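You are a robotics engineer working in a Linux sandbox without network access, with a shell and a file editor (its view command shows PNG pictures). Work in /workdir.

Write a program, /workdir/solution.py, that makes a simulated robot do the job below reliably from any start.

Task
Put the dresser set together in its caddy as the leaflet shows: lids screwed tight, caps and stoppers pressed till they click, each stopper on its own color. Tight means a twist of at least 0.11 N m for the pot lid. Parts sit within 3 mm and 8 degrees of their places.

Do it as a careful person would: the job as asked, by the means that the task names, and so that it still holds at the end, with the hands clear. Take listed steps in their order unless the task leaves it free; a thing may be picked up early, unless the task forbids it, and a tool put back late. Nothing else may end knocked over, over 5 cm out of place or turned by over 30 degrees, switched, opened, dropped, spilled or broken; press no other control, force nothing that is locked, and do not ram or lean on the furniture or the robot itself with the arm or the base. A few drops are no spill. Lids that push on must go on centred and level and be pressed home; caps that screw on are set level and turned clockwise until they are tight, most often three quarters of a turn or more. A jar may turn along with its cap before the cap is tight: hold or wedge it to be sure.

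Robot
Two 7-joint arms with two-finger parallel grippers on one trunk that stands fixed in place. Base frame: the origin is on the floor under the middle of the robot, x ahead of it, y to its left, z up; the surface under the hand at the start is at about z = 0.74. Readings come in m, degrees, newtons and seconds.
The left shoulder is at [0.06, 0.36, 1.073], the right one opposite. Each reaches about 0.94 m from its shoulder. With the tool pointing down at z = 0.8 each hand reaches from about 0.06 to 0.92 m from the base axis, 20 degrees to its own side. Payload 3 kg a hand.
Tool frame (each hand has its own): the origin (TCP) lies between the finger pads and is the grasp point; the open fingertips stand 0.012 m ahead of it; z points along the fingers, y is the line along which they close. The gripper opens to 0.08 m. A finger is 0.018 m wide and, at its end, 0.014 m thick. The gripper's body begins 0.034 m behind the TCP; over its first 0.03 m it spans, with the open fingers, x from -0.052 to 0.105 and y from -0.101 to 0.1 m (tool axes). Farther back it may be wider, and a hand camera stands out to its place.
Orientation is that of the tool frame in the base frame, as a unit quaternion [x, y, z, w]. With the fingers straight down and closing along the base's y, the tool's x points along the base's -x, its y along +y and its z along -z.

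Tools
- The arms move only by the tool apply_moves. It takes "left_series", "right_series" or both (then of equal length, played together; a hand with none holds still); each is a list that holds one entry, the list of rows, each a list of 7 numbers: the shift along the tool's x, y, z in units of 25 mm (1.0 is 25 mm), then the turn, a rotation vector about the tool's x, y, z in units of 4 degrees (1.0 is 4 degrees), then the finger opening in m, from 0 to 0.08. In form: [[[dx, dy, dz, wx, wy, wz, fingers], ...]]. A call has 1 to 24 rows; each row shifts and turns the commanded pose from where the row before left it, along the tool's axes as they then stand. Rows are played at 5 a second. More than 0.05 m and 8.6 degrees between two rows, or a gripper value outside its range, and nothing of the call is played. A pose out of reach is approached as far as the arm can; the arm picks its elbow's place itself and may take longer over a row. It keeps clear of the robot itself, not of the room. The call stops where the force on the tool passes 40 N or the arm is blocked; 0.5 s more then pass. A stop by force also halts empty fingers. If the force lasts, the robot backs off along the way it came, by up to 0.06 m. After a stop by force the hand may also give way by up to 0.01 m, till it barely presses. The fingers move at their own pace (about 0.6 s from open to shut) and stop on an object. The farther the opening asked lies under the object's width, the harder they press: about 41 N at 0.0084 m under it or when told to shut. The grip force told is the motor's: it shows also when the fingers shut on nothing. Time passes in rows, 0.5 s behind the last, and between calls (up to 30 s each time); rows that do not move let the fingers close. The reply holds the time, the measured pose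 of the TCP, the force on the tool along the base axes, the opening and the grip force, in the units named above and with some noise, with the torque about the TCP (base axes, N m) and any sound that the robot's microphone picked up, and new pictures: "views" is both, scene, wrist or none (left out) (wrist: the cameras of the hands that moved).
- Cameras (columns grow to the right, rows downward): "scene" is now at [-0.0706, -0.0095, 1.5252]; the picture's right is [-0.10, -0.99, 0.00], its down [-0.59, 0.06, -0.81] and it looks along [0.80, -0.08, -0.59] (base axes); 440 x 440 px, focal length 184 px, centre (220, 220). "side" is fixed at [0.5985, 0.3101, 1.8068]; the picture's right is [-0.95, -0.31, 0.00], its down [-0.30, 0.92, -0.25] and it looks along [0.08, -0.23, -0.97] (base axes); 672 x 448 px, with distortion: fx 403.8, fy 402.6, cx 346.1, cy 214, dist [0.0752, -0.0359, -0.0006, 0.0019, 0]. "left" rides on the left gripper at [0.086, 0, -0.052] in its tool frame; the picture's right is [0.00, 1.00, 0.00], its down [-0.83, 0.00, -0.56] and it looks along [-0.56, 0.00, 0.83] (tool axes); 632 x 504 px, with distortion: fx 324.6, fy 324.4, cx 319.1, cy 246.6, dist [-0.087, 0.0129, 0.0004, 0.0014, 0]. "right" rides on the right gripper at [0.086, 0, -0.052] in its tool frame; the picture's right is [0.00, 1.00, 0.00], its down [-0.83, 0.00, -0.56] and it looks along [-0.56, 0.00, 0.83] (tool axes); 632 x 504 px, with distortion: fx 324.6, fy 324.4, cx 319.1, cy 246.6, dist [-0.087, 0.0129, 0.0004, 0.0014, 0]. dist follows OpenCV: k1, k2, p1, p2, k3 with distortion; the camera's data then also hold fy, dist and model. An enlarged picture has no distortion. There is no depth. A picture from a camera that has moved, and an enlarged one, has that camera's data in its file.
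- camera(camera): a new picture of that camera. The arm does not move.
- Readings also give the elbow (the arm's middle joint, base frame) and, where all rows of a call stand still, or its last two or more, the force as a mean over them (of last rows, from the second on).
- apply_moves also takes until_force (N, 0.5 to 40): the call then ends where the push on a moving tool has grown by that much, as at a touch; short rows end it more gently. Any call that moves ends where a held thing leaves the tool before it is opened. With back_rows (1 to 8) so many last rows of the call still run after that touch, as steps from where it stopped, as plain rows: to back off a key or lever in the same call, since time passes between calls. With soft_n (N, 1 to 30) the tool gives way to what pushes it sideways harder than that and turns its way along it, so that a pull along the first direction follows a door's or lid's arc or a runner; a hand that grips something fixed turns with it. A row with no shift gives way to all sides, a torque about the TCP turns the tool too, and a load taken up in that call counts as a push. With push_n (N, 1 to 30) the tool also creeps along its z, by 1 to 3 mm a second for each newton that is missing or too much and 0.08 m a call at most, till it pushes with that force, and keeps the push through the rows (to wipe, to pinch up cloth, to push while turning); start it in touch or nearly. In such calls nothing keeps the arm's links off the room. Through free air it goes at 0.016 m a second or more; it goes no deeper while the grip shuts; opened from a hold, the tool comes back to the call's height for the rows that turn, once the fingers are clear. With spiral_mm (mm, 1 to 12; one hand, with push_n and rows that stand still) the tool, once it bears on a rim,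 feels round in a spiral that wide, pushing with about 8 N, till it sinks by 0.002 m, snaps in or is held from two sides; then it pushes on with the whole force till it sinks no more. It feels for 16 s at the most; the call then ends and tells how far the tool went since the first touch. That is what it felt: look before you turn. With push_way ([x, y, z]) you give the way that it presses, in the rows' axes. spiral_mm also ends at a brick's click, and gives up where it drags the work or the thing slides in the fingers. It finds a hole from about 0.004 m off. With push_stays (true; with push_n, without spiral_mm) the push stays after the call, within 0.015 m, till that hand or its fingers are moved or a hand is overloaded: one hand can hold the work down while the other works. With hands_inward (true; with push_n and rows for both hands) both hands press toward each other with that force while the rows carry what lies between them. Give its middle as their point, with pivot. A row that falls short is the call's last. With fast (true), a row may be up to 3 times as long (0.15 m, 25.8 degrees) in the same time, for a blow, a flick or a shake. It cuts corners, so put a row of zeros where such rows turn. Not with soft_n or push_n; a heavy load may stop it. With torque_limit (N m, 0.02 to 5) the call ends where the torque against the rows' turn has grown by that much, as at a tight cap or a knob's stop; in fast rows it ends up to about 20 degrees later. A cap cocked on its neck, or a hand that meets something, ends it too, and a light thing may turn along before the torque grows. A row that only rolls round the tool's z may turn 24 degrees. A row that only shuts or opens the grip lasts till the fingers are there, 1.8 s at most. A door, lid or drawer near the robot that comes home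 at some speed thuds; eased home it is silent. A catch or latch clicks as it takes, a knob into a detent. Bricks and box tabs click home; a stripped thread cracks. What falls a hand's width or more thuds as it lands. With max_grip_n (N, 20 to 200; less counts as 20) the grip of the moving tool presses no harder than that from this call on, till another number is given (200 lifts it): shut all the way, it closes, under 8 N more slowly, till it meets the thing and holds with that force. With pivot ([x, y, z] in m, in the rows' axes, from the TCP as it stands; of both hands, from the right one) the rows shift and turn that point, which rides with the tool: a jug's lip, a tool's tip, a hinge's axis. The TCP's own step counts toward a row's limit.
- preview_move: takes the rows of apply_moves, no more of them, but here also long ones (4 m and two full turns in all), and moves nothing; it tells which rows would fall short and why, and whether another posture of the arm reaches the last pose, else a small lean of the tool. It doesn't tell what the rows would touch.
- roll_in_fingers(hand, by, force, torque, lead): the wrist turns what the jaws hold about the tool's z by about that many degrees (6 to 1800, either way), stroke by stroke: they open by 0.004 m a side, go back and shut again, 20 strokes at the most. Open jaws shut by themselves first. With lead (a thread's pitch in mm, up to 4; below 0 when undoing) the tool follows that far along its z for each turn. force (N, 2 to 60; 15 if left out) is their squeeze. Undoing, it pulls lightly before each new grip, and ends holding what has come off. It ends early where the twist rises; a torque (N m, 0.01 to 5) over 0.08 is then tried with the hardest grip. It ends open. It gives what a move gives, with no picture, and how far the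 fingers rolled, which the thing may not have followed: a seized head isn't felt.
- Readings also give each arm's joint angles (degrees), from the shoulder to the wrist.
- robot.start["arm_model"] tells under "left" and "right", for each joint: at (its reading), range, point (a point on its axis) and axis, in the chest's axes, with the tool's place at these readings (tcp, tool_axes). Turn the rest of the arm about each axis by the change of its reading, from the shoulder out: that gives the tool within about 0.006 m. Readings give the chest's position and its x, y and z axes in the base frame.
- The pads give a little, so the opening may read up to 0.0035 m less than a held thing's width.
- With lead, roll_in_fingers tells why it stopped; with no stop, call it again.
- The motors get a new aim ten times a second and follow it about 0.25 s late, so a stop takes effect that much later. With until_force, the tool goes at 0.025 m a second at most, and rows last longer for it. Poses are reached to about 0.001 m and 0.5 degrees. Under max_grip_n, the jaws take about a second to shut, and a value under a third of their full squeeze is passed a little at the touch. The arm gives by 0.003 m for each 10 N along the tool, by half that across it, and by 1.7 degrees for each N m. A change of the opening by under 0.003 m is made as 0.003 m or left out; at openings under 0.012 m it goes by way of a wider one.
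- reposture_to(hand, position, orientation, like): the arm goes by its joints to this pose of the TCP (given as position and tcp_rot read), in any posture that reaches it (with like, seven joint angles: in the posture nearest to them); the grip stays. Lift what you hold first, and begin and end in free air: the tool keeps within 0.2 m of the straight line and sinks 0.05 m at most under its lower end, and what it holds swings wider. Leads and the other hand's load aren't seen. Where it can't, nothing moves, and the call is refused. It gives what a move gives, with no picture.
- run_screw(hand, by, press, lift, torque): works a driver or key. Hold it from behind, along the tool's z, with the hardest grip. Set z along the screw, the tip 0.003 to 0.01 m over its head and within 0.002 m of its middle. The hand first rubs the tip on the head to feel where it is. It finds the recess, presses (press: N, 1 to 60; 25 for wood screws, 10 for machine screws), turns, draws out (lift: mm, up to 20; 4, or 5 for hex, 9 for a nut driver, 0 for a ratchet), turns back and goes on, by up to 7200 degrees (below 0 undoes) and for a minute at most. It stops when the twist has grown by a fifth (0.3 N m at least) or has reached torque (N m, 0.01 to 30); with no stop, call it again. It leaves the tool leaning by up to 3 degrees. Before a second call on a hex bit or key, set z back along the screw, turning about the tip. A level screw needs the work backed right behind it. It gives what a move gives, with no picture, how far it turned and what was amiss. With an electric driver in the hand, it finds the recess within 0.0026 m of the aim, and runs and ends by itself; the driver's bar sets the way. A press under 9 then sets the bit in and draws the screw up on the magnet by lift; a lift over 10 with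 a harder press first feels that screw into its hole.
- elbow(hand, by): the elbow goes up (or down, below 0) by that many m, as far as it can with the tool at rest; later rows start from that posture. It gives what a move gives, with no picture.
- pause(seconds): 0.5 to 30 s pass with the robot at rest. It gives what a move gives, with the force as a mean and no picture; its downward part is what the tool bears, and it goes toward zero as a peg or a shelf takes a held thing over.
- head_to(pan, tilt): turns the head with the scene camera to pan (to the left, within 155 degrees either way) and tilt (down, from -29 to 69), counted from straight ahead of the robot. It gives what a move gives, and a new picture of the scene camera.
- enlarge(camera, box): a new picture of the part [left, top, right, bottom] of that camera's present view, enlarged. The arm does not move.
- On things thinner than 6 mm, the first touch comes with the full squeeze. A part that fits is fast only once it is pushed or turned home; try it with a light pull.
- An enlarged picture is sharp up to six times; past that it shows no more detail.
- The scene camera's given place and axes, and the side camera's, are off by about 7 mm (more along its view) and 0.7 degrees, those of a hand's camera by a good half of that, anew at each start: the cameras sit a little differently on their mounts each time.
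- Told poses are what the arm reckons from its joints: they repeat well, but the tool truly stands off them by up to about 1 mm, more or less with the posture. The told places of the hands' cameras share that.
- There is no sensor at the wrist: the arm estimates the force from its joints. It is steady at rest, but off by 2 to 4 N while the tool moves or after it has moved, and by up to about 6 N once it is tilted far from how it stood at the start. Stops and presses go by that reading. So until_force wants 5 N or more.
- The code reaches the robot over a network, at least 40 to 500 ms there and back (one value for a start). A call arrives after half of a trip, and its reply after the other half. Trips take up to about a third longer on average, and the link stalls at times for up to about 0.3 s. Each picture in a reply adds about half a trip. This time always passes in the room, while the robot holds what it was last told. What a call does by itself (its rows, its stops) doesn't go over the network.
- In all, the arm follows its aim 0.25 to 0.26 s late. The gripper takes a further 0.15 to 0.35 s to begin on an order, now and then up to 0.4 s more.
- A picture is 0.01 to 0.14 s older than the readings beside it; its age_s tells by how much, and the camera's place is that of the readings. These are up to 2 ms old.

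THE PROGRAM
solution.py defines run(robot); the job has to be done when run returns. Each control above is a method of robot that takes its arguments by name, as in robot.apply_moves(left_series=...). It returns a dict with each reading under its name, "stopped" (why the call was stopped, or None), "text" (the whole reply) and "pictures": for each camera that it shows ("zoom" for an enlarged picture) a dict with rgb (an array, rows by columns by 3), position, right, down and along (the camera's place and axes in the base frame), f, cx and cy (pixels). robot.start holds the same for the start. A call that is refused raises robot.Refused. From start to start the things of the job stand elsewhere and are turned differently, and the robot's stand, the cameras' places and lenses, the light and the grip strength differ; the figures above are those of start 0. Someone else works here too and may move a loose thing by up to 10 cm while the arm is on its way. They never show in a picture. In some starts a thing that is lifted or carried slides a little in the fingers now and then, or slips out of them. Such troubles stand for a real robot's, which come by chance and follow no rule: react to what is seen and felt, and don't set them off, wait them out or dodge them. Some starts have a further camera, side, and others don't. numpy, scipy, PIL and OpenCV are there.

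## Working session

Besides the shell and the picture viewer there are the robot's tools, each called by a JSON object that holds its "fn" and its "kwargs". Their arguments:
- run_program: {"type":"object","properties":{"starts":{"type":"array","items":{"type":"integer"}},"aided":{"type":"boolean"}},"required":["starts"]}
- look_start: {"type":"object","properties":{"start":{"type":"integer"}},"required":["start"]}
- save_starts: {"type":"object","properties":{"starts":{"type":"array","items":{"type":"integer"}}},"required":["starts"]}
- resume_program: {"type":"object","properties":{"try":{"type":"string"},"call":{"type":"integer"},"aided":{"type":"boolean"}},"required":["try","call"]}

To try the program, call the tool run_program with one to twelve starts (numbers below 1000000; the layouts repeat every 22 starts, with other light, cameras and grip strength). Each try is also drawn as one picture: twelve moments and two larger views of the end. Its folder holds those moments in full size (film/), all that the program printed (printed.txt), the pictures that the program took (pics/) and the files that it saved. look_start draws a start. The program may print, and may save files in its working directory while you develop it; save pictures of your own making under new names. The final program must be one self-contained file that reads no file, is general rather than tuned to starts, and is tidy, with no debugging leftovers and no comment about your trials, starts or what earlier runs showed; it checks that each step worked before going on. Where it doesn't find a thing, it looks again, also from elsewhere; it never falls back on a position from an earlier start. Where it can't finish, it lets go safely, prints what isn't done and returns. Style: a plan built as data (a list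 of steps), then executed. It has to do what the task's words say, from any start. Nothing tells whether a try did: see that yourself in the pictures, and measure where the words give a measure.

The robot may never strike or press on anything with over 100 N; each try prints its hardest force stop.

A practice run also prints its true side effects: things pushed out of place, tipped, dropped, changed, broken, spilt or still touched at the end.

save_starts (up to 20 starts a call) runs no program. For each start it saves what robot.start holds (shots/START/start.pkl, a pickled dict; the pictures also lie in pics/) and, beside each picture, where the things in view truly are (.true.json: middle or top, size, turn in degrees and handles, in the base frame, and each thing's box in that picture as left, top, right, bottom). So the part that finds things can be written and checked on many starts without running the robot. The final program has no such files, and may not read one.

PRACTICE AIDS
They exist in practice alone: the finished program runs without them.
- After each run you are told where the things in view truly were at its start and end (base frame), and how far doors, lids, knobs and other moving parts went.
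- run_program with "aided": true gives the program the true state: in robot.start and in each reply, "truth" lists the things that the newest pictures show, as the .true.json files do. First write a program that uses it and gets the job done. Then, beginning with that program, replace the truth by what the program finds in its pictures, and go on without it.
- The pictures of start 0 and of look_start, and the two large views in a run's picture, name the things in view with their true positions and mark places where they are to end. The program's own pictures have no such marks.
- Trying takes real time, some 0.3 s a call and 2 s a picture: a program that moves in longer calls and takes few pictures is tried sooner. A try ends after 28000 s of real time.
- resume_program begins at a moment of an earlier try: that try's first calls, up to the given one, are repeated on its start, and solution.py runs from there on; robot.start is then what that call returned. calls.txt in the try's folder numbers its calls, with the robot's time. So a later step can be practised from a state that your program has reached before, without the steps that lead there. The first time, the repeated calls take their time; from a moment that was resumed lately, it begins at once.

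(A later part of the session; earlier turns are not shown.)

View /workdir/view/a.png

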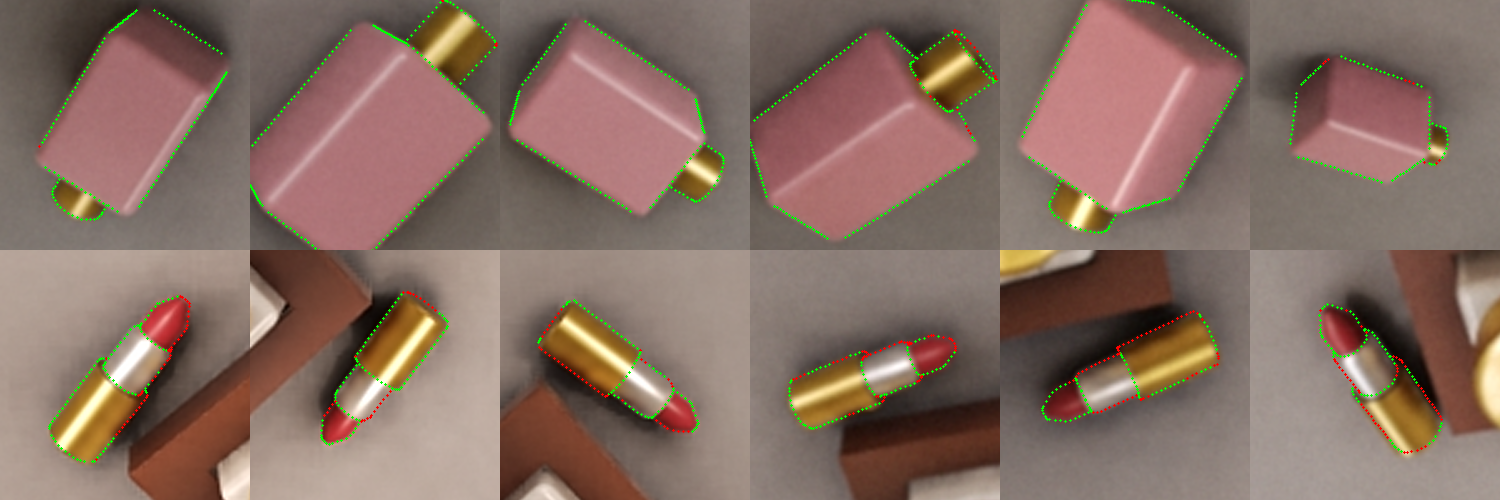

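```bash
cd /workdir && wc -l src/*.py && cat src/00_head.py src/10_maths.py src/20_shapes.py src/25_kinds.py
```

```text
   19 src/00_head.py
   82 src/10_maths.py
  152 src/20_shapes.py
   62 src/25_kinds.py
  130 src/30_vision.py
  242 src/35_fitting.py
  188 src/40_arms.py
  346 src/50_bench.py
  132 src/60_grasps.py
  111 src/70_handling.py
  131 src/80_job.py
 1595 total
"""Puts the dresser set together in its caddy, in the leaflet's order.

The hand cameras find the parts by colour and measure them by fitting their outlines. The job is
a list of steps (PLAN); each step is carried out, checked, and tried again if the check fails.
"""

import contextlib
import functools
import itertools
import math
import operator
from dataclasses import dataclass

import cv2
import numpy as np
from scipy.optimize import least_squares
from scipy.spatial import ConvexHull
from scipy.spatial.transform import Rotation

# ----------------------------------------------------------------- geometry

MM = 0.001
UP = np.array([0.0, 0.0, 1.0])


def unit(v):
    return v / np.maximum(np.linalg.norm(v, axis=-1, keepdims=True), 1e-12)


def grid(xs, ys, zs):
    return np.stack(np.meshgrid(xs, ys, zs, indexing="ij"), -1).reshape(-1, 3)


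def frame(position=(0, 0, 0), rotation=None):
    """A 4 x 4 pose."""
    pose = np.eye(4)
    pose[:3, 3] = position
    if rotation is not None:
        pose[:3, :3] = rotation
    return pose


def turn(axis, degrees):
    return Rotation.from_euler(axis, degrees, degrees=True).as_matrix()


def upright(x, y, z, yaw=0.0):
    return frame((x, y, z), turn("z", yaw))


def inverse(pose):
    back = pose[:3, :3].T
    return frame(-back @ pose[:3, 3], back)


def carry(pose, points):
    return np.asarray(points) @ pose[:3, :3].T + pose[:3, 3]


def shifted(pose, by):
    return frame(pose[:3, 3] + by, pose[:3, :3])


def raised(pose, by):
    return shifted(pose, UP * by)


def nudged(pose, step, pivot):
    """The pose shifted by step[:3] and turned by the rotation vector step[3:] about pivot."""
    rot = Rotation.from_rotvec(step[3:]).as_matrix()
    return frame(pivot + step[:3] + rot @ (pose[:3, 3] - pivot), rot @ pose[:3, :3])


def rotation_between(a, b):
    """Rotation vector (base axes, radians) that turns pose a into pose b."""
    return Rotation.from_matrix(b[:3, :3] @ a[:3, :3].T).as_rotvec()


def angle_between(a, b):
    return math.degrees(np.linalg.norm(rotation_between(a, b)))


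def gap_between(a, b):
    return float(np.linalg.norm(a[:3, 3] - b[:3, 3]))


def offset_between(a, b):
    """Horizontal distance."""
    return float(np.linalg.norm(a[:2, 3] - b[:2, 3]))


def yaw_of(pose):
    return math.degrees(math.atan2(pose[1, 0], pose[0, 0]))


def lean_of(pose):
    return math.degrees(math.acos(np.clip(pose[2, 2], -1, 1)))


def wrap(degrees, period=360.0):
    return (degrees + period / 2) % period - period / 2
# ------------------------------------------------------------------- shapes
# Sizes are given in mm, in the thing's own frame: origin under its middle, z up.
# Each solid tells its outline as seen from an eye (points and tangents) and
# the distance of points from its surface (negative inside).


def spaced(length, spacing):
    count = max(2, int(round(length / spacing)))
    return (np.arange(count) + 0.5) / count


def circle(radius, z, spacing, centre=(0.0, 0.0)):
    angle = 2 * np.pi * spaced(max(2 * np.pi * radius, 12 * spacing), spacing)
    out = np.stack([np.cos(angle), np.sin(angle), 0 * angle], 1)
    return out * radius + [centre[0], centre[1], z], np.cross(UP, out)


def line(a, b, spacing):
    a, b = np.asarray(a, float), np.asarray(b, float)
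    points = a + spaced(np.linalg.norm(b - a), spacing)[:, None] * (b - a)
    return points, np.tile(unit(b - a), (len(points), 1))


class Turned:
    """A solid of revolution. profile: (radius, z) from bottom to top; rings: its visible circles."""

    def __init__(self, profile, rings=()):
        self.profile = np.array(profile, float) * MM
        self.rings = np.array(rings, float).reshape(-1, 2) * MM
        (_, low), (_, high) = self.profile[0], self.profile[-1]
        self.loop = np.vstack([[0, low], self.profile, [0, high]])
        wide = self.profile[:, 0].max()
        self.low, self.high = np.array([-wide, -wide, low]), np.array([wide, wide, high])

    def outline(self, eye, spacing):
        pieces = [circle(r, z, spacing) for r, z in self.rings]
        steps = np.diff(self.loop, axis=0)
        normals = unit(np.stack([steps[:, 1], -steps[:, 0]], 1))
        away, bearing = math.hypot(eye[0], eye[1]), math.atan2(eye[1], eye[0])
        for k, (r, z) in enumerate(self.profile):
            if len(self.rings) and np.abs(self.rings - (r, z)).sum(1).min() < 1e-6:
                continue
            points, tangents = circle(r, z, spacing)
            out, view = unit(points * [1, 1, 0]), eye - points
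            faces = [nr * np.sum(out * view, 1) + nz * view[:, 2] for nr, nz in normals[k:k + 2]]
            edge = faces[0] * faces[1] < 0
            pieces.append((points[edge], tangents[edge]))
        for (r0, z0), (r1, z1), (nr, nz) in zip(self.profile, self.profile[1:], normals[1:]):
            cosine = (r0 - nz * (eye[2] - z0) / max(nr, 1e-6)) / max(away, 1e-6)
            if nr > 0.05 and abs(cosine) < 1 and z1 - z0 > 1.5 * MM:
                for angle in (bearing + math.acos(cosine), bearing - math.acos(cosine)):
                    c, s = math.cos(angle), math.sin(angle)
                    pieces.append(line((r0 * c, r0 * s, z0), (r1 * c, r1 * s, z1), spacing))
        return pieces

    def distance(self, points):
        flat = np.stack([np.hypot(points[..., 0], points[..., 1]), points[..., 2]], -1)
        nearest = np.full(flat.shape[:-1], np.inf)
        for a, b in zip(self.loop, self.loop[1:]):
            share = np.clip((flat - a) @ (b - a) / max((b - a) @ (b - a), 1e-18), 0, 1)
            nearest = np.minimum(nearest, np.linalg.norm(flat - a - share[..., None] * (b - a), axis=-1))
        wall = np.interp(flat[..., 1], self.profile[:, 1], self.profile[:, 0], left=-1, right=-1)
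        return np.where(flat[..., 0] < wall, -nearest, nearest)

    def skin(self, spacing):
        loop = np.vstack([line((*a, 0), (*b, 0), spacing)[0][:, :2] for a, b in zip(self.loop, self.loop[1:])])
        return np.vstack([circle(r, z, spacing)[0] for r, z in np.vstack([loop, self.profile])])


class Block:
    """A box between two corners, its edges rounded; holes: (x, y, width, depth) or (x, y, diameter) in its top."""

    def __init__(self, low, high, rounding=0.0, holes=(), drawn=True):
        self.low, self.high = np.array(low, float) * MM, np.array(high, float) * MM
        self.middle, self.rounding = (self.low + self.high) / 2, rounding * MM
        self.core = (self.high - self.low) / 2 - self.rounding
        self.holes, self.drawn = [np.array(hole, float) * MM for hole in holes], drawn

    def outline(self, eye, spacing):
        pieces, axes = [], np.eye(3)
        for k, si, sj in itertools.product(range(3), (-1, 1), (-1, 1)) if self.drawn else ():
            ni, nj = si * axes[(k + 1) % 3], sj * axes[(k + 2) % 3]
            mid = self.middle + (ni + nj) * self.core
            view = (eye - mid) * (1 - axes[k])
            sees = (view @ ni > self.rounding, view @ nj > self.rounding)
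            if sees[0] != sees[1] or (all(sees) and not self.rounding):
                side = unit(np.cross(axes[k], view))
                mid = mid + self.rounding * side * np.sign(side @ (ni + nj))
                pieces.append(line(mid - axes[k] * self.core, mid + axes[k] * self.core, spacing))
        for x, y, *size in self.holes:
            if len(size) == 1:
                pieces.append(circle(size[0] / 2, self.high[2], spacing / 2, (x, y)))
                continue
            corners = [(x + i * size[0] / 2, y + j * size[1] / 2, self.high[2])
                       for i, j in ((-1, -1), (1, -1), (1, 1), (-1, 1), (-1, -1))]
            pieces += [line(a, b, spacing / 2) for a, b in zip(corners, corners[1:])]
        return pieces

    def distance(self, points):
        out = np.abs(points - self.middle) - self.core
        return np.linalg.norm(np.maximum(out, 0), axis=-1) + np.minimum(out.max(-1), 0) - self.rounding

    def skin(self, spacing):
        points = grid(*(np.linspace(a, b, 2 + int((b - a) / spacing)) for a, b in zip(self.low, self.high)))
        points = points[(np.isclose(points, self.low) | np.isclose(points, self.high)).any(1)]
        inner = np.clip(points, self.middle - self.core, self.middle + self.core)
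        return inner + self.rounding * unit(points - inner) if self.rounding else points


class Shape:
    """Solids that make up one thing."""

    def __init__(self, *solids):
        self.solids = solids
        self.low = np.min([s.low for s in solids], 0)
        self.high = np.max([s.high for s in solids], 0)
        self.middle, self.height = (self.low + self.high) / 2, self.high[2]
        self.size = float(np.linalg.norm(self.high - self.low))

    def distance(self, points):
        return np.min([s.distance(points) for s in self.solids], 0)

    def skin(self):
        return np.vstack([s.skin(max(5 * MM, self.size / 40)) for s in self.solids])

    def heart(self):
        """Points well inside the first solid, where the thing's colour must show."""
        body = self.solids[0]
        points = (body.low + body.high) / 2 + (body.high - body.low) * grid(*[np.linspace(-0.38, 0.38, 5)] * 3)
        return points[body.distance(points) < -1.2 * MM]

    def hides(self, points, eye, margin):
        """Which points (own frame) this shape, grown by margin, hides from the eye."""
        hidden, ray = np.zeros(len(points), bool), eye - points
        ray = np.where(np.abs(ray) < 1e-9, 1e-9, ray)
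        for solid in self.solids:
            ends = np.stack([(solid.low - margin - points) / ray, (solid.high + margin - points) / ray])
            enter, leave = np.maximum(ends.min(0).max(1), 0), np.minimum(ends.max(0).min(1), 1)
            met = np.flatnonzero((enter < leave) & ~hidden)
            if len(met):
                along = enter[met, None] + (leave - enter)[met, None] * spaced(12, 1)
                probes = points[met, None] + along[..., None] * ray[met, None]
                hidden[met] = (solid.distance(probes) < margin).any(1)
        return hidden

    def outline(self, eye, spacing):
        pieces = [piece for s in self.solids for piece in s.outline(eye, spacing)]
        points, tangents = (np.vstack(part) for part in zip(*pieces))
        shown = ~self.hides(points, eye, -0.08 * MM)
        return points[shown], tangents[shown]
# -------------------------------------------------------------- the set's parts


@dataclass(frozen=True)
class Kind:
    """paint: colour of the shape's first solid; period: the turn that leaves it the same, 0 if round;
    grips: heights (mm) at which the fingers may take it."""
    shape: Shape
    paint: str
    period: float = 0
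    grips: tuple = ()

    @property
    def large(self):
        return self.shape.size > 0.15


def bottle(body):
    return Shape(body, Turned([(9.5, 55.7), (9.5, 71)], rings=[(9.5, 55.7), (9.5, 71)]))


TABLE = 0.74
POCKETS = {"left pot": (-92, -36, 46, 46), "right pot": (92, -36, 46, 46),
           "green": (85, 33, 52, 30), "blue": (0, 33, 43.8), "pink": (-85, 33, 40, 40),
           "left lipstick": (-22, -36, 20.6), "right lipstick": (22, -36, 20.6)}

CADDY = Kind(Shape(Block((-135, -75, 3), (135, 75, 23), holes=POCKETS.values()),
                   Block((-130, 66, 43), (130, 72, 48), 2, drawn=False),
                   Block((-130, 66, 23), (-124, 72, 48), 2, drawn=False),
                   Block((124, 66, 23), (130, 72, 48), 2, drawn=False)), "red wood", 360)
BOARD = Kind(Shape(Block((-90, -55, 0), (90, 55, 16))), "pale wood", 180)
POT = Kind(Shape(Block((-22, -22, 0), (22, 22, 30), 4.1),
                 Turned([(17.4, 30), (17.4, 38.8), (16.2, 40)], rings=[(13, 40)])), "white", 90, (28,))
LID = Kind(Shape(Turned([(21.45, 0), (21.45, 15.2), (17, 16.5), (1, 17)], rings=[(21.45, 15.2)])), "gold", 0, (15, 16.5, 18))
BOTTLES = {"green": Kind(bottle(Block((-25, -14, 0), (25, 14, 55.7), 4.3)), "green", 180, (45, 72)),
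           "pink": Kind(bottle(Block((-19, -19, 0), (19, 19, 55.7), 4.3)), "pink", 90, (45, 72)),
           "blue": Kind(bottle(Turned([(19, 0), (20.9, 1.5), (20.9, 47.6), (18.2, 53.7), (9.5, 55.7)])),
                        "blue", 0, (44, 72))}
STOPPER = Shape(Turned([(7, 15), (10.8, 19.8), (10.8, 30), (8.4, 36.5), (1.5, 39.7)]),
                Turned([(3.6, 0), (4.8, 2), (4.8, 11), (8.9, 11), (8.9, 15)]))
STOPPERS = {colour: Kind(STOPPER, colour, 0, (27, 30)) for colour in BOTTLES}
LIPSTICK = Kind(Shape(Turned([(8.45, 0), (9.45, 1), (9.45, 28.1)]),
                      Turned([(7.35, 28.1), (7.35, 42.6), (6.2, 44.7), (5.75, 44.7), (5.75, 52.9), (2, 59)],
                             rings=[(7.35, 28.1), (5.75, 44.7)])), "gold", 0, (29,))
CAP = Kind(Shape(Turned([(10.45, 0), (10.45, 37), (1, 38)], rings=[(10.45, 37)])), "black", 0, (29,))
LEAFLET = Kind(Shape(Block((-210, 0, 0), (210, 6, 304))), "white", 360)
LEAFLET_LEAN = turn("x", -29)

# Where the small parts are handed out on the board (mm).
BOARD_PLACES = {"pink stopper": (50, -30, 5), "green stopper": (0, -30, 5), "blue stopper": (-50, -30, 5),
                "left lipstick": (-66, 30, 4), "right lipstick": (-22, 30, 4),
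                "left cap": (22, 30, 4), "right cap": (66, 30, 4)}

# Log brightness, log red/green and log blue/green against the table: (middle, spread).
PAINTS = {"red wood": ((-0.9, 0.53, -0.28), (0.95, 0.22, 0.2)),
          "pale wood": ((-0.1, 0.15, -0.34), (0.45, 0.11, 0.16)),
          "white": ((0.48, -0.02, -0.01), (0.33, 0.1, 0.1)),
          "black": ((-1.8, 0.1, -0.1), (1.1, 0.35, 0.5)),
          "gold": ((-0.3, 0.21, -1.05), (0.75, 0.18, 0.5)),
          "pink": ((-0.05, 0.35, 0.1), (0.75, 0.24, 0.13)),
          "green": ((-0.3, -0.37, -0.25), (0.85, 0.24, 0.22)),
          "blue": ((-0.2, -0.28, 0.34), (0.8, 0.21, 0.23))}
```

```bash
cd /workdir && cat src/30_vision.py src/35_fitting.py
```

```text
# ------------------------------------------------------------------- vision


class View:
    """One picture of a hand's camera (its axes: x right, y down, z along the view)."""

    def __init__(self, picture, tool, mount, fingers, grey=None):
        self.rgb = picture["rgb"]
        self.tool, self.pose, self.fingers = tool, tool @ mount, fingers
        self.focal = np.array([picture["f"], picture.get("fy", picture["f"])])
        self.centre = np.array([picture["cx"], picture["cy"]]) - 0.5
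        self.dist = np.array(picture.get("dist", np.zeros(5)), float)
        self.size = np.array(self.rgb.shape[1::-1])
        self.grey = self.table_colour() if grey is None else grey
        self.paint = functools.cache(self.likeness)

    def table_colour(self):
        """The commonest colour at the table's level round the middle of the view."""
        middle = self.on_plane([self.centre], TABLE)[0]
        points = middle + grid(np.linspace(-0.2, 0.2, 25), np.linspace(-0.3, 0.3, 35), [0])
        colours = self.sample(self.rgb, self.pixels(points[self.unscreened(points)])).astype(np.float32) + 1
        tint = np.ptp(np.log(colours), axis=1)
        return np.median(colours[tint < np.percentile(tint, 25) + 0.1], axis=0)

    def hues(self):
        """Log brightness, red/green and blue/green against the table."""
        rgb = (cv2.GaussianBlur(self.rgb.astype(np.float32), (0, 0), 1.2) + 1) / self.grey
        return np.log(np.dstack([rgb.mean(2), rgb[..., 0] / rgb[..., 1], rgb[..., 2] / rgb[..., 1]]))

    def likeness(self, paint):
        """How well each pixel matches a paint, from 0 to 1."""
        middle, spread = np.array(PAINTS[paint], np.float32)
        return 1 / (1 + (((self.hues - middle) / spread) ** 2).sum(2) ** 3)

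    def slopes(self):
        """The picture's edges as (xx, xy, yy) products of its gradient."""
        level = 64 / np.sqrt(self.tones[..., :1] + 0.03)
        gx, gy = (level * cv2.Sobel(self.tones, -1, *way) / 8 for way in ((1, 0), (0, 1)))
        return np.dstack([(gx * gx).sum(2), (gx * gy).sum(2), (gy * gy).sum(2)])

    def tones(self):
        """Smoothed brightness and two colour contrasts, in linear light so that blur doesn't move an edge."""
        mix = np.array([[0.33, 0.34, 0.33], [1.0, -1.0, 0.0], [0.45, 0.45, -0.9]], np.float32)
        return cv2.GaussianBlur((self.rgb.astype(np.float32) / 128) ** 2 @ mix.T, (0, 0), 0.9)

    def pixels(self, points):
        local = carry(inverse(self.pose), points)
        x, y = np.moveaxis(local[..., :2] / np.maximum(local[..., 2:], 1e-3), -1, 0)
        k1, k2, p1, p2, _ = self.dist
        r2 = np.minimum(x * x + y * y, 3.0)
        grow = 1 + k1 * r2 + k2 * r2 * r2
        bent = (x * grow + 2 * p1 * x * y + p2 * (r2 + 2 * x * x), y * grow + p1 * (r2 + 2 * y * y) + 2 * p2 * x * y)
        return np.stack(bent, -1) * self.focal + self.centre

    def on_plane(self, pixels, z):
        """Where the rays of these pixels meet the level z."""
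        matrix = np.array([[self.focal[0], 0, self.centre[0]], [0, self.focal[1], self.centre[1]], [0, 0, 1]])
        flat = cv2.undistortPoints(np.array(pixels, float).reshape(-1, 1, 2), matrix, self.dist)[:, 0]
        rays = np.c_[flat, np.ones(len(flat))] @ self.pose[:3, :3].T
        return self.pose[:3, 3] + rays * ((z - self.pose[2, 3]) / np.minimum(rays[:, 2:], -1e-3))

    def shows(self, pixels, border=3):
        return ((pixels > border) & (pixels < self.size - 1 - border)).all(-1)

    def scale(self, point):
        """Pixels a metre at this point."""
        return self.focal[0] / max(carry(inverse(self.pose), point)[2], 0.03)

    def sample(self, image, pixels):
        where = pixels.reshape(len(pixels), -1, 2).astype(np.float32)
        values = cv2.remap(image, where, None, cv2.INTER_LINEAR, borderMode=cv2.BORDER_REPLICATE)
        return values.reshape(pixels.shape[:-1] + image.shape[2:])

    def unscreened(self, points, others=()):
        """Which points are in the picture and hidden neither by the fingers nor by others: (shape, pose)."""
        free = self.shows(self.pixels(points))
        for shape, pose in [(self.fingers, self.tool), *others]:
            back = inverse(pose)
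            free[free] = ~shape.hides(carry(back, points[free]), carry(back, self.pose[:3, 3]), 1.0 * MM)
        return free


class Outline:
    """The edges that a shape at a pose should show in a view."""

    def __init__(self, view, shape, pose, others=(), samples=60):
        self.view = view
        scale = view.scale(carry(pose, shape.middle))
        spacing = max(2.0 / scale, shape.size / samples)
        points, tangents = shape.outline(carry(inverse(pose), view.pose[:3, 3]), spacing)
        self.total = len(points)
        free = view.unscreened(carry(pose, points), others)
        self.local = points[free]
        self.points = carry(pose, self.local)
        self.pixels = view.pixels(self.points)
        self.along = unit(view.pixels(self.points + 1e-4 * tangents[free] @ pose[:3, :3].T) - self.pixels)
        self.across = self.along[:, ::-1] * [1, -1]
        moves = (view.pixels(self.points[:, None] + 1e-5 * np.eye(3)) - self.pixels[:, None]) / 1e-5
        self.gain = np.einsum("nkp,np->nk", moves, self.across)

    def __len__(self):
        return len(self.points)

    def motion(self, pivot):
        """Pixels that each edge moves across itself for a shift and a turn about pivot."""
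        return np.hstack([self.gain, np.cross(self.points - pivot, self.gain)])

    def contrast(self, reach):
        """Edge strength across the outline, in half-pixel steps from -reach to reach."""
        steps = np.arange(-2 * reach - 1, 2 * reach + 2) / 2
        spots = (self.pixels[:, None, None] + steps[None, :, None, None] * self.across[:, None, None]
                 + np.array([-1.5, 0, 1.5])[None, None, :, None] * self.along[:, None, None])
        tones = self.view.sample(self.view.tones, spots).mean(2)
        level = np.sqrt(tones[..., 0].mean(1, keepdims=True) + 0.03)
        return 64 * np.linalg.norm(tones[:, 2:] - tones[:, :-2], axis=-1) / level

    def matches(self, reach):
        """Offset (pixels) of the likeliest edge from each point, and a weight for it."""
        whole = int(math.ceil(reach)) + 1
        strength = self.contrast(whole)
        before, here, after = strength[:, :-2], strength[:, 1:-1], strength[:, 2:]
        steps = np.arange(-2 * whole + 1, 2 * whole) / 2
        merit = np.where((here >= before) & (here > after), here, 0) * np.exp(-(steps / reach) ** 2)
        rows, best = np.arange(len(merit)), merit.argmax(1)
        a, b, c = before[rows, best], here[rows, best], after[rows, best]
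        offset = steps[best] + 0.25 * np.clip((a - c) / np.minimum(a - 2 * b + c, -1e-6), -2, 2)
        return offset, np.where(merit[rows, best] > 0, np.clip((b - 1.2) / 3.0, 0, 1), 0)
# ------------------------------------------------------------------ fitting


@dataclass
class Fit:
    """A fitted pose, with the shares of its outline that are in view and that lie on edges,
    and of its body that has the right colour."""
    pose: np.ndarray
    seen: float = 0.0
    edges: float = 0.0
    paint: float = 0.0

    @property
    def merit(self):
        return self.edges + 0.5 * self.paint if self.seen > 0.12 else 0.0

    @property
    def good(self):
        return self.merit > 0 and self.edges > 0.62 - 0.2 * self.paint


def slack(shifts, turns, axes=np.eye(3)):
    """Columns: the usual error of a pose along (mm) and about (degrees) each of the axes."""
    return np.kron(np.eye(2), axes) * np.r_[np.multiply(shifts, MM), np.radians(turns)]


def robust_step(rows, offsets, weights, taken, width):
    """Gauss-Newton step for unknowns of unit spread, of which `taken` is used up; far edges count little."""
    step = np.zeros(rows.shape[1])
    for scale in (2 * width, width, width):
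        trust = weights / (1 + ((offsets - rows @ step) / scale) ** 2) ** 2
        step = np.linalg.solve(rows.T * trust @ rows + np.eye(len(step)), rows.T @ (trust * offsets) - taken)
    return step


def paint_at(view, kind, pose, others, shifts=np.zeros((1, 3))):
    points = carry(pose, kind.shape.heart)
    points = points[view.unscreened(points, others)]
    if len(points) < 5:
        return np.zeros(len(shifts))
    return view.sample(view.paint(kind.paint), view.pixels(points + shifts[:, None])).mean(1)


def search(views, kind, poses, shifts, others):
    """Each of these poses moved by the shift that suits the pictures best; the best suited first."""
    def suits(view, pose):
        outline = Outline(view, kind.shape, pose, others, samples=25)
        if len(outline) < 8:
            return np.zeros(len(shifts))
        xx, xy, yy = np.moveaxis(view.sample(view.slopes, view.pixels(outline.points + shifts[:, None])), -1, 0)
        nx, ny = outline.across.T
        across = np.sqrt(np.abs(xx * nx * nx + 2 * xy * nx * ny + yy * ny * ny))
        along = np.sqrt(np.abs(xx + yy - across * across))
        return ((across - along) / (across + along + 3)).mean(1) + 0.5 * paint_at(view, kind, pose, others, shifts)

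    scores = np.array([sum(suits(view, pose) for view in views) for pose in poses])
    return [shifted(poses[k], shifts[scores[k].argmax()]) for k in np.argsort(-scores.max(1))]


def refine(views, kind, guess, freedom, others=(), reach=5.0):
    """Fits the outline to the pictures' edges, from a guess that is within `reach` pixels."""
    pose, pivot, taken = guess, carry(guess, kind.shape.middle), np.zeros(freedom.shape[1])
    for pixels in np.geomspace(reach, 1.8, 4):
        outlines = [Outline(view, kind.shape, pose, others) for view in views]
        shown = [outline for outline in outlines if len(outline) >= 12]
        if not shown:
            return Fit(guess)
        offsets, weights = np.hstack([outline.matches(pixels) for outline in shown])
        rows = np.vstack([outline.motion(pivot) for outline in shown]) @ freedom
        step = robust_step(rows, offsets, weights, taken, 0.45 * pixels)
        taken += step
        pose = nudged(guess, freedom @ taken, pivot)
    tolerance = 0.8 + 0.15 * MM * views[0].scale(pivot)
    edges = np.mean((np.abs(offsets - rows @ step) < tolerance) & (weights > 0.1))
    paint = np.mean([paint_at(outline.view, kind, pose, others)[0] for outline in shown])
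    return Fit(pose, len(rows) / sum(outline.total for outline in outlines), edges, paint)


def best_fit(fits):
    return max(fits, key=lambda fit: fit.merit)


def spun(pose, degrees, pivot=None):
    """The pose turned about the upright through pivot."""
    return nudged(pose, np.r_[0, 0, 0, 0, 0, math.radians(degrees)], pose[:3, 3] if pivot is None else pivot)


def fit_resting(view, kind, guess, others, shift, yaw, lift=0.0):
    """Fits a thing that rests on a level face, within `shift` m and `yaw` degrees of the guess;
    `lift` is how uncertain (mm) that face's height is."""
    pivot = carry(guess, kind.shape.middle)
    step = max(2.0 / view.scale(pivot), shift / 10)
    if kind.period == 0 and abs(guess[2, 2]) > 0.999:
        yaw = 0
    ticks = np.linspace(-shift, shift, 1 + 2 * math.ceil(shift / step))
    yaws = np.linspace(-yaw, yaw, 1 + 2 * math.ceil(yaw / math.degrees(3 * step / kind.shape.size)))
    levels = np.array([-1.5, 0, 1.5] if lift > 3 else [0]) * lift * MM
    found = search([view], kind, [spun(guess, a, pivot) for a in yaws], grid(ticks, ticks, levels), others)[0]
    freedom, reach = slack((5, 5, lift), (0, 0, 8 if yaw else 0)), max(4.0, 1.5 * step * view.scale(pivot))
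    return best_fit(refine([view], kind, pose, freedom, others, reach) for pose in (found, guess))


def fit_held(view, kind, grip):
    """Fits a thing between the fingers. One picture tells its depth poorly, so it is taken to sit
    as it was gripped, or else to have slid along its own axis, unless neither suits the picture."""
    guess, axes = view.tool @ grip, view.tool[:3, :3]
    firm = slack((0.2, 0.3, 3), (0.3, 0.3, 0.3), np.c_[np.cross(axes[:, 1], guess[:3, 2]), axes[:, 1], guess[:3, 2]])
    fit = refine([view], kind, guess, firm, reach=6.0)
    if fit.edges < 0.7:
        slides = np.arange(-24, 12, 0.5)[:, None] * MM * guess[:3, 2]
        fit = best_fit([fit, refine([view], kind, search([view], kind, [guess], slides, ())[0], firm)])
    if not fit.good:
        swings = [nudged(guess, np.r_[0, 0, 0, axes[:, 1] * math.radians(a)], view.tool[:3, 3])
                  for a in range(-24, 25, 4)]
        slides = grid(np.arange(-14, 15), [0], np.arange(-16, 25)) * MM @ axes.T
        loose = slack((3, 0.3, 3), (0.3, 3, 0.3), axes)
        fit = refine([view], kind, search([view], kind, swings, slides, ())[0], loose)
    return fit


def spots(view, kind, others, count=4):
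    """The poses on the table whose colour best suggests the thing, standing upright."""
    middle, radius = view.on_plane([view.centre], TABLE)[0], 0.4
    body = kind.shape.solids[0].skin(kind.shape.size / 12)
    centre = (body.min(0) + body.max(0)) / 2
    cell = np.ptp(body, axis=0)[:2].max() / 18
    ticks = np.arange(-radius - 14 * cell, radius + 14 * cell, cell)
    points = grid(middle[0] + ticks, middle[1] + ticks, [TABLE + centre[2]]).reshape(len(ticks), len(ticks), 3)
    pixels = view.pixels(points)
    shown = view.shows(pixels).astype(np.float32)
    plan = view.sample(view.paint(kind.paint), pixels) * shown
    gap = 1 + round(0.3 * np.ptp(body[:, 2]) / cell)
    yaws = np.arange(0, 180, 7.5) if np.ptp(np.ptp(body, axis=0)[:2]) > 2 * cell else [0.0]
    scores = []
    for yaw in yaws:
        inside = np.zeros((2 * (16 + gap) + 1,) * 2, np.uint8)
        corners = ((body - centre) @ turn("z", yaw).T)[:, 1::-1] / cell + 16 + gap
        cv2.fillConvexPoly(inside, cv2.convexHull(np.round(corners).astype(np.int32)), 1)
        ring = cv2.dilate(inside, None, iterations=gap + 2) - cv2.dilate(inside, None, iterations=gap)
        inner, outer = (cv2.filter2D(plan, -1, k / k.sum())
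                        / np.maximum(cv2.filter2D(shown, -1, k / k.sum()), 0.7) for k in (inside, ring))
        scores.append(inner - outer)
    score = np.max(scores, 0) * (np.linalg.norm(points[..., :2] - middle[:2], axis=-1) < radius)
    peaks = np.argwhere((score == cv2.dilate(score, np.ones((9, 9)))) & (score > 0.18))
    peaks = peaks[view.unscreened(points[tuple(peaks.T)], others)]
    peaks = sorted(map(tuple, peaks), key=lambda at: -score[at])[:count]
    return [upright(*points[at][:2], TABLE, yaws[np.argmax(scores, 0)[at]]) for at in peaks]


def find(view, kind, others=(), lift=0.0):
    """Good fits of the thing standing upright on the table; the best first."""
    sweep, turns = (8, range(0, kind.period, 180)) if kind.large else (45, range(0, kind.period or 90, 90))
    fits = [best_fit(fit_resting(view, kind, spun(guess, a), others, 14 * MM, sweep, lift) for a in turns)
            for guess in spots(view, kind, others)]
    return sorted((fit for fit in fits if fit.edges > 0.6 and fit.seen > 0.45 and fit.paint > 0.25),
                  key=lambda fit: -fit.merit)


def blobs(views, kind, middle, radius, others, backdrops):
    """Points within radius of middle at which all the views that see them show the thing's colour,
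    leaving aside what may be the colour of the backdrops; the likeliest first."""
    ticks = np.arange(-radius, radius, 5 * MM)
    points = grid(middle[0] + ticks, middle[1] + ticks, TABLE + np.arange(8, 70, 5) * MM)
    body = kind.shape.solids[0]
    thickness, votes = (body.high - body.low).min(), []
    for view in views:
        paint = cv2.GaussianBlur(view.paint(kind.paint), (0, 0), 0.25 * thickness * view.scale(middle))
        votes.append(view.sample(paint, view.pixels(points.reshape(len(ticks), -1, 3))).ravel())
    likely = np.sort(votes, 0)[-2] > 0.1
    points, votes = points[likely], np.array(votes)[:, likely]
    if not len(points):
        return []
    voting = np.array([view.unscreened(points, others)
                       & view.unscreened(view.on_plane(view.pixels(points), TABLE), backdrops) for view in views])
    count = voting.sum(0)
    score = np.exp((np.log(votes + 0.02) * voting).sum(0) / np.maximum(count, 1)) * np.minimum(count - 1, 1.5)
    found = []
    while score.max() > 0.15 and len(found) < 5:
        near = np.linalg.norm(points - points[score.argmax()], axis=1)
        core = (near < 0.6 * kind.shape.size) & (score > 0.8 * score.max())
        found.append(points[core].mean(0))
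        score[near < 0.7 * kind.shape.size] = 0
    return found


def level_attitudes(kind):
    """The ways, but for a turn about the upright, in which a thing can rest on a level face:
    standing, upside down, and lying on its sides."""
    sides = [turn("y", 90) @ turn("z", roll) for roll in range(0, kind.period or 90, 90)]
    return [np.eye(3), turn("y", 180), *sides]


def fit_anyhow(views, kind, point, others):
    """Fits a thing whose coloured part is at about this point, whichever way it lies."""
    body = kind.shape.solids[0]
    centre, shifts = (body.low + body.high) / 2, grid(*[np.linspace(-9, 9, 7)] * 3) * MM
    level = [turn("z", yaw) @ attitude for attitude in level_attitudes(kind)
             for yaw in range(0, 360 if abs(attitude[2, 2]) < 0.5 else kind.period or 1, 10)]
    leaning = [turn("z", yaw) @ turn("y", lean) @ turn("z", roll) for lean in (18, 36, 54, 72, 108, 126, 144, 162)
               for yaw in 360 * spaced(math.sin(math.radians(lean)), 0.05) for roll in range(0, kind.period or 1, 30)]
    fit, free = Fit(frame(point)), slack((5, 5, 5), (12, 12, 12))
    for rotations in (level, leaning):
        poses = search(views, kind, [frame(point - each @ centre, each) for each in rotations], shifts, others)
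        rough = [refine(views, kind, pose, free, others, 7.0) for pose in poses[:12]]
        rough = sorted(rough, key=lambda each: -each.merit)[:4]
        fit = best_fit([fit] + [refine(views, kind, each.pose, free, others, 4.0) for each in rough])
        if fit.edges > 0.8:
            break
    return fit


def tidied(kind, pose):
    """A freely fitted pose, put right where it is nearly level or nearly on the table.
    A round thing is also rolled so that its y axis is level."""
    pivot = carry(pose, kind.shape.middle)
    rotation = pose[:3, :3]
    if not kind.period:
        rotation = turn("z", math.degrees(math.atan2(pose[1, 2], pose[0, 2]))) @ turn("y", lean_of(pose))
    steepest = np.abs(rotation[2]).argmax()
    leveller = Rotation.align_vectors([UP * np.sign(rotation[2, steepest])], [rotation[:, steepest]])[0]
    if leveller.magnitude() < math.radians(5):
        rotation = leveller.as_matrix() @ rotation
    pose = frame(pivot - rotation @ kind.shape.middle, rotation)
    above = carry(pose, kind.shape.skin)[:, 2].min() - TABLE
    return raised(pose, -above) if above < 2.5 * MM else pose


def find_leaflet(views, caddy):
    """The leaflet's front sheet somewhere behind the caddy: white within its borders and not round them."""
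    inside = np.vstack([grid((-195, 195), [0], range(15, 300, 40)), grid(range(-195, 200, 30), [0], (10, 30))]) * MM
    around = np.vstack([grid((-230, 230), [0], range(15, 300, 40)), grid(range(-195, 200, 30), [0], (-12, -30))]) * MM
    shifts = caddy[:3, 3] + grid(np.arange(0.06, 0.36, 0.008), np.arange(-0.3, 0.3, 0.012), [0])
    whites = [cv2.GaussianBlur(view.paint("white"), (0, 0), 2.5) for view in views]
    best, top = None, 0.15
    for yaw in range(-130, -49, 3):
        rotation, score = turn("z", yaw) @ LEAFLET_LEAN, 0
        for (view, white), (points, sign) in itertools.product(zip(views, whites), ((inside, 1), (around, -1))):
            pixels = view.pixels(points @ rotation.T + shifts[:, None])
            score += sign * (view.sample(white, pixels) * view.shows(pixels)).mean(1) / len(views)
        if score.max() > top:
            best, top = frame(shifts[score.argmax()], rotation), score.max()
    return best
```

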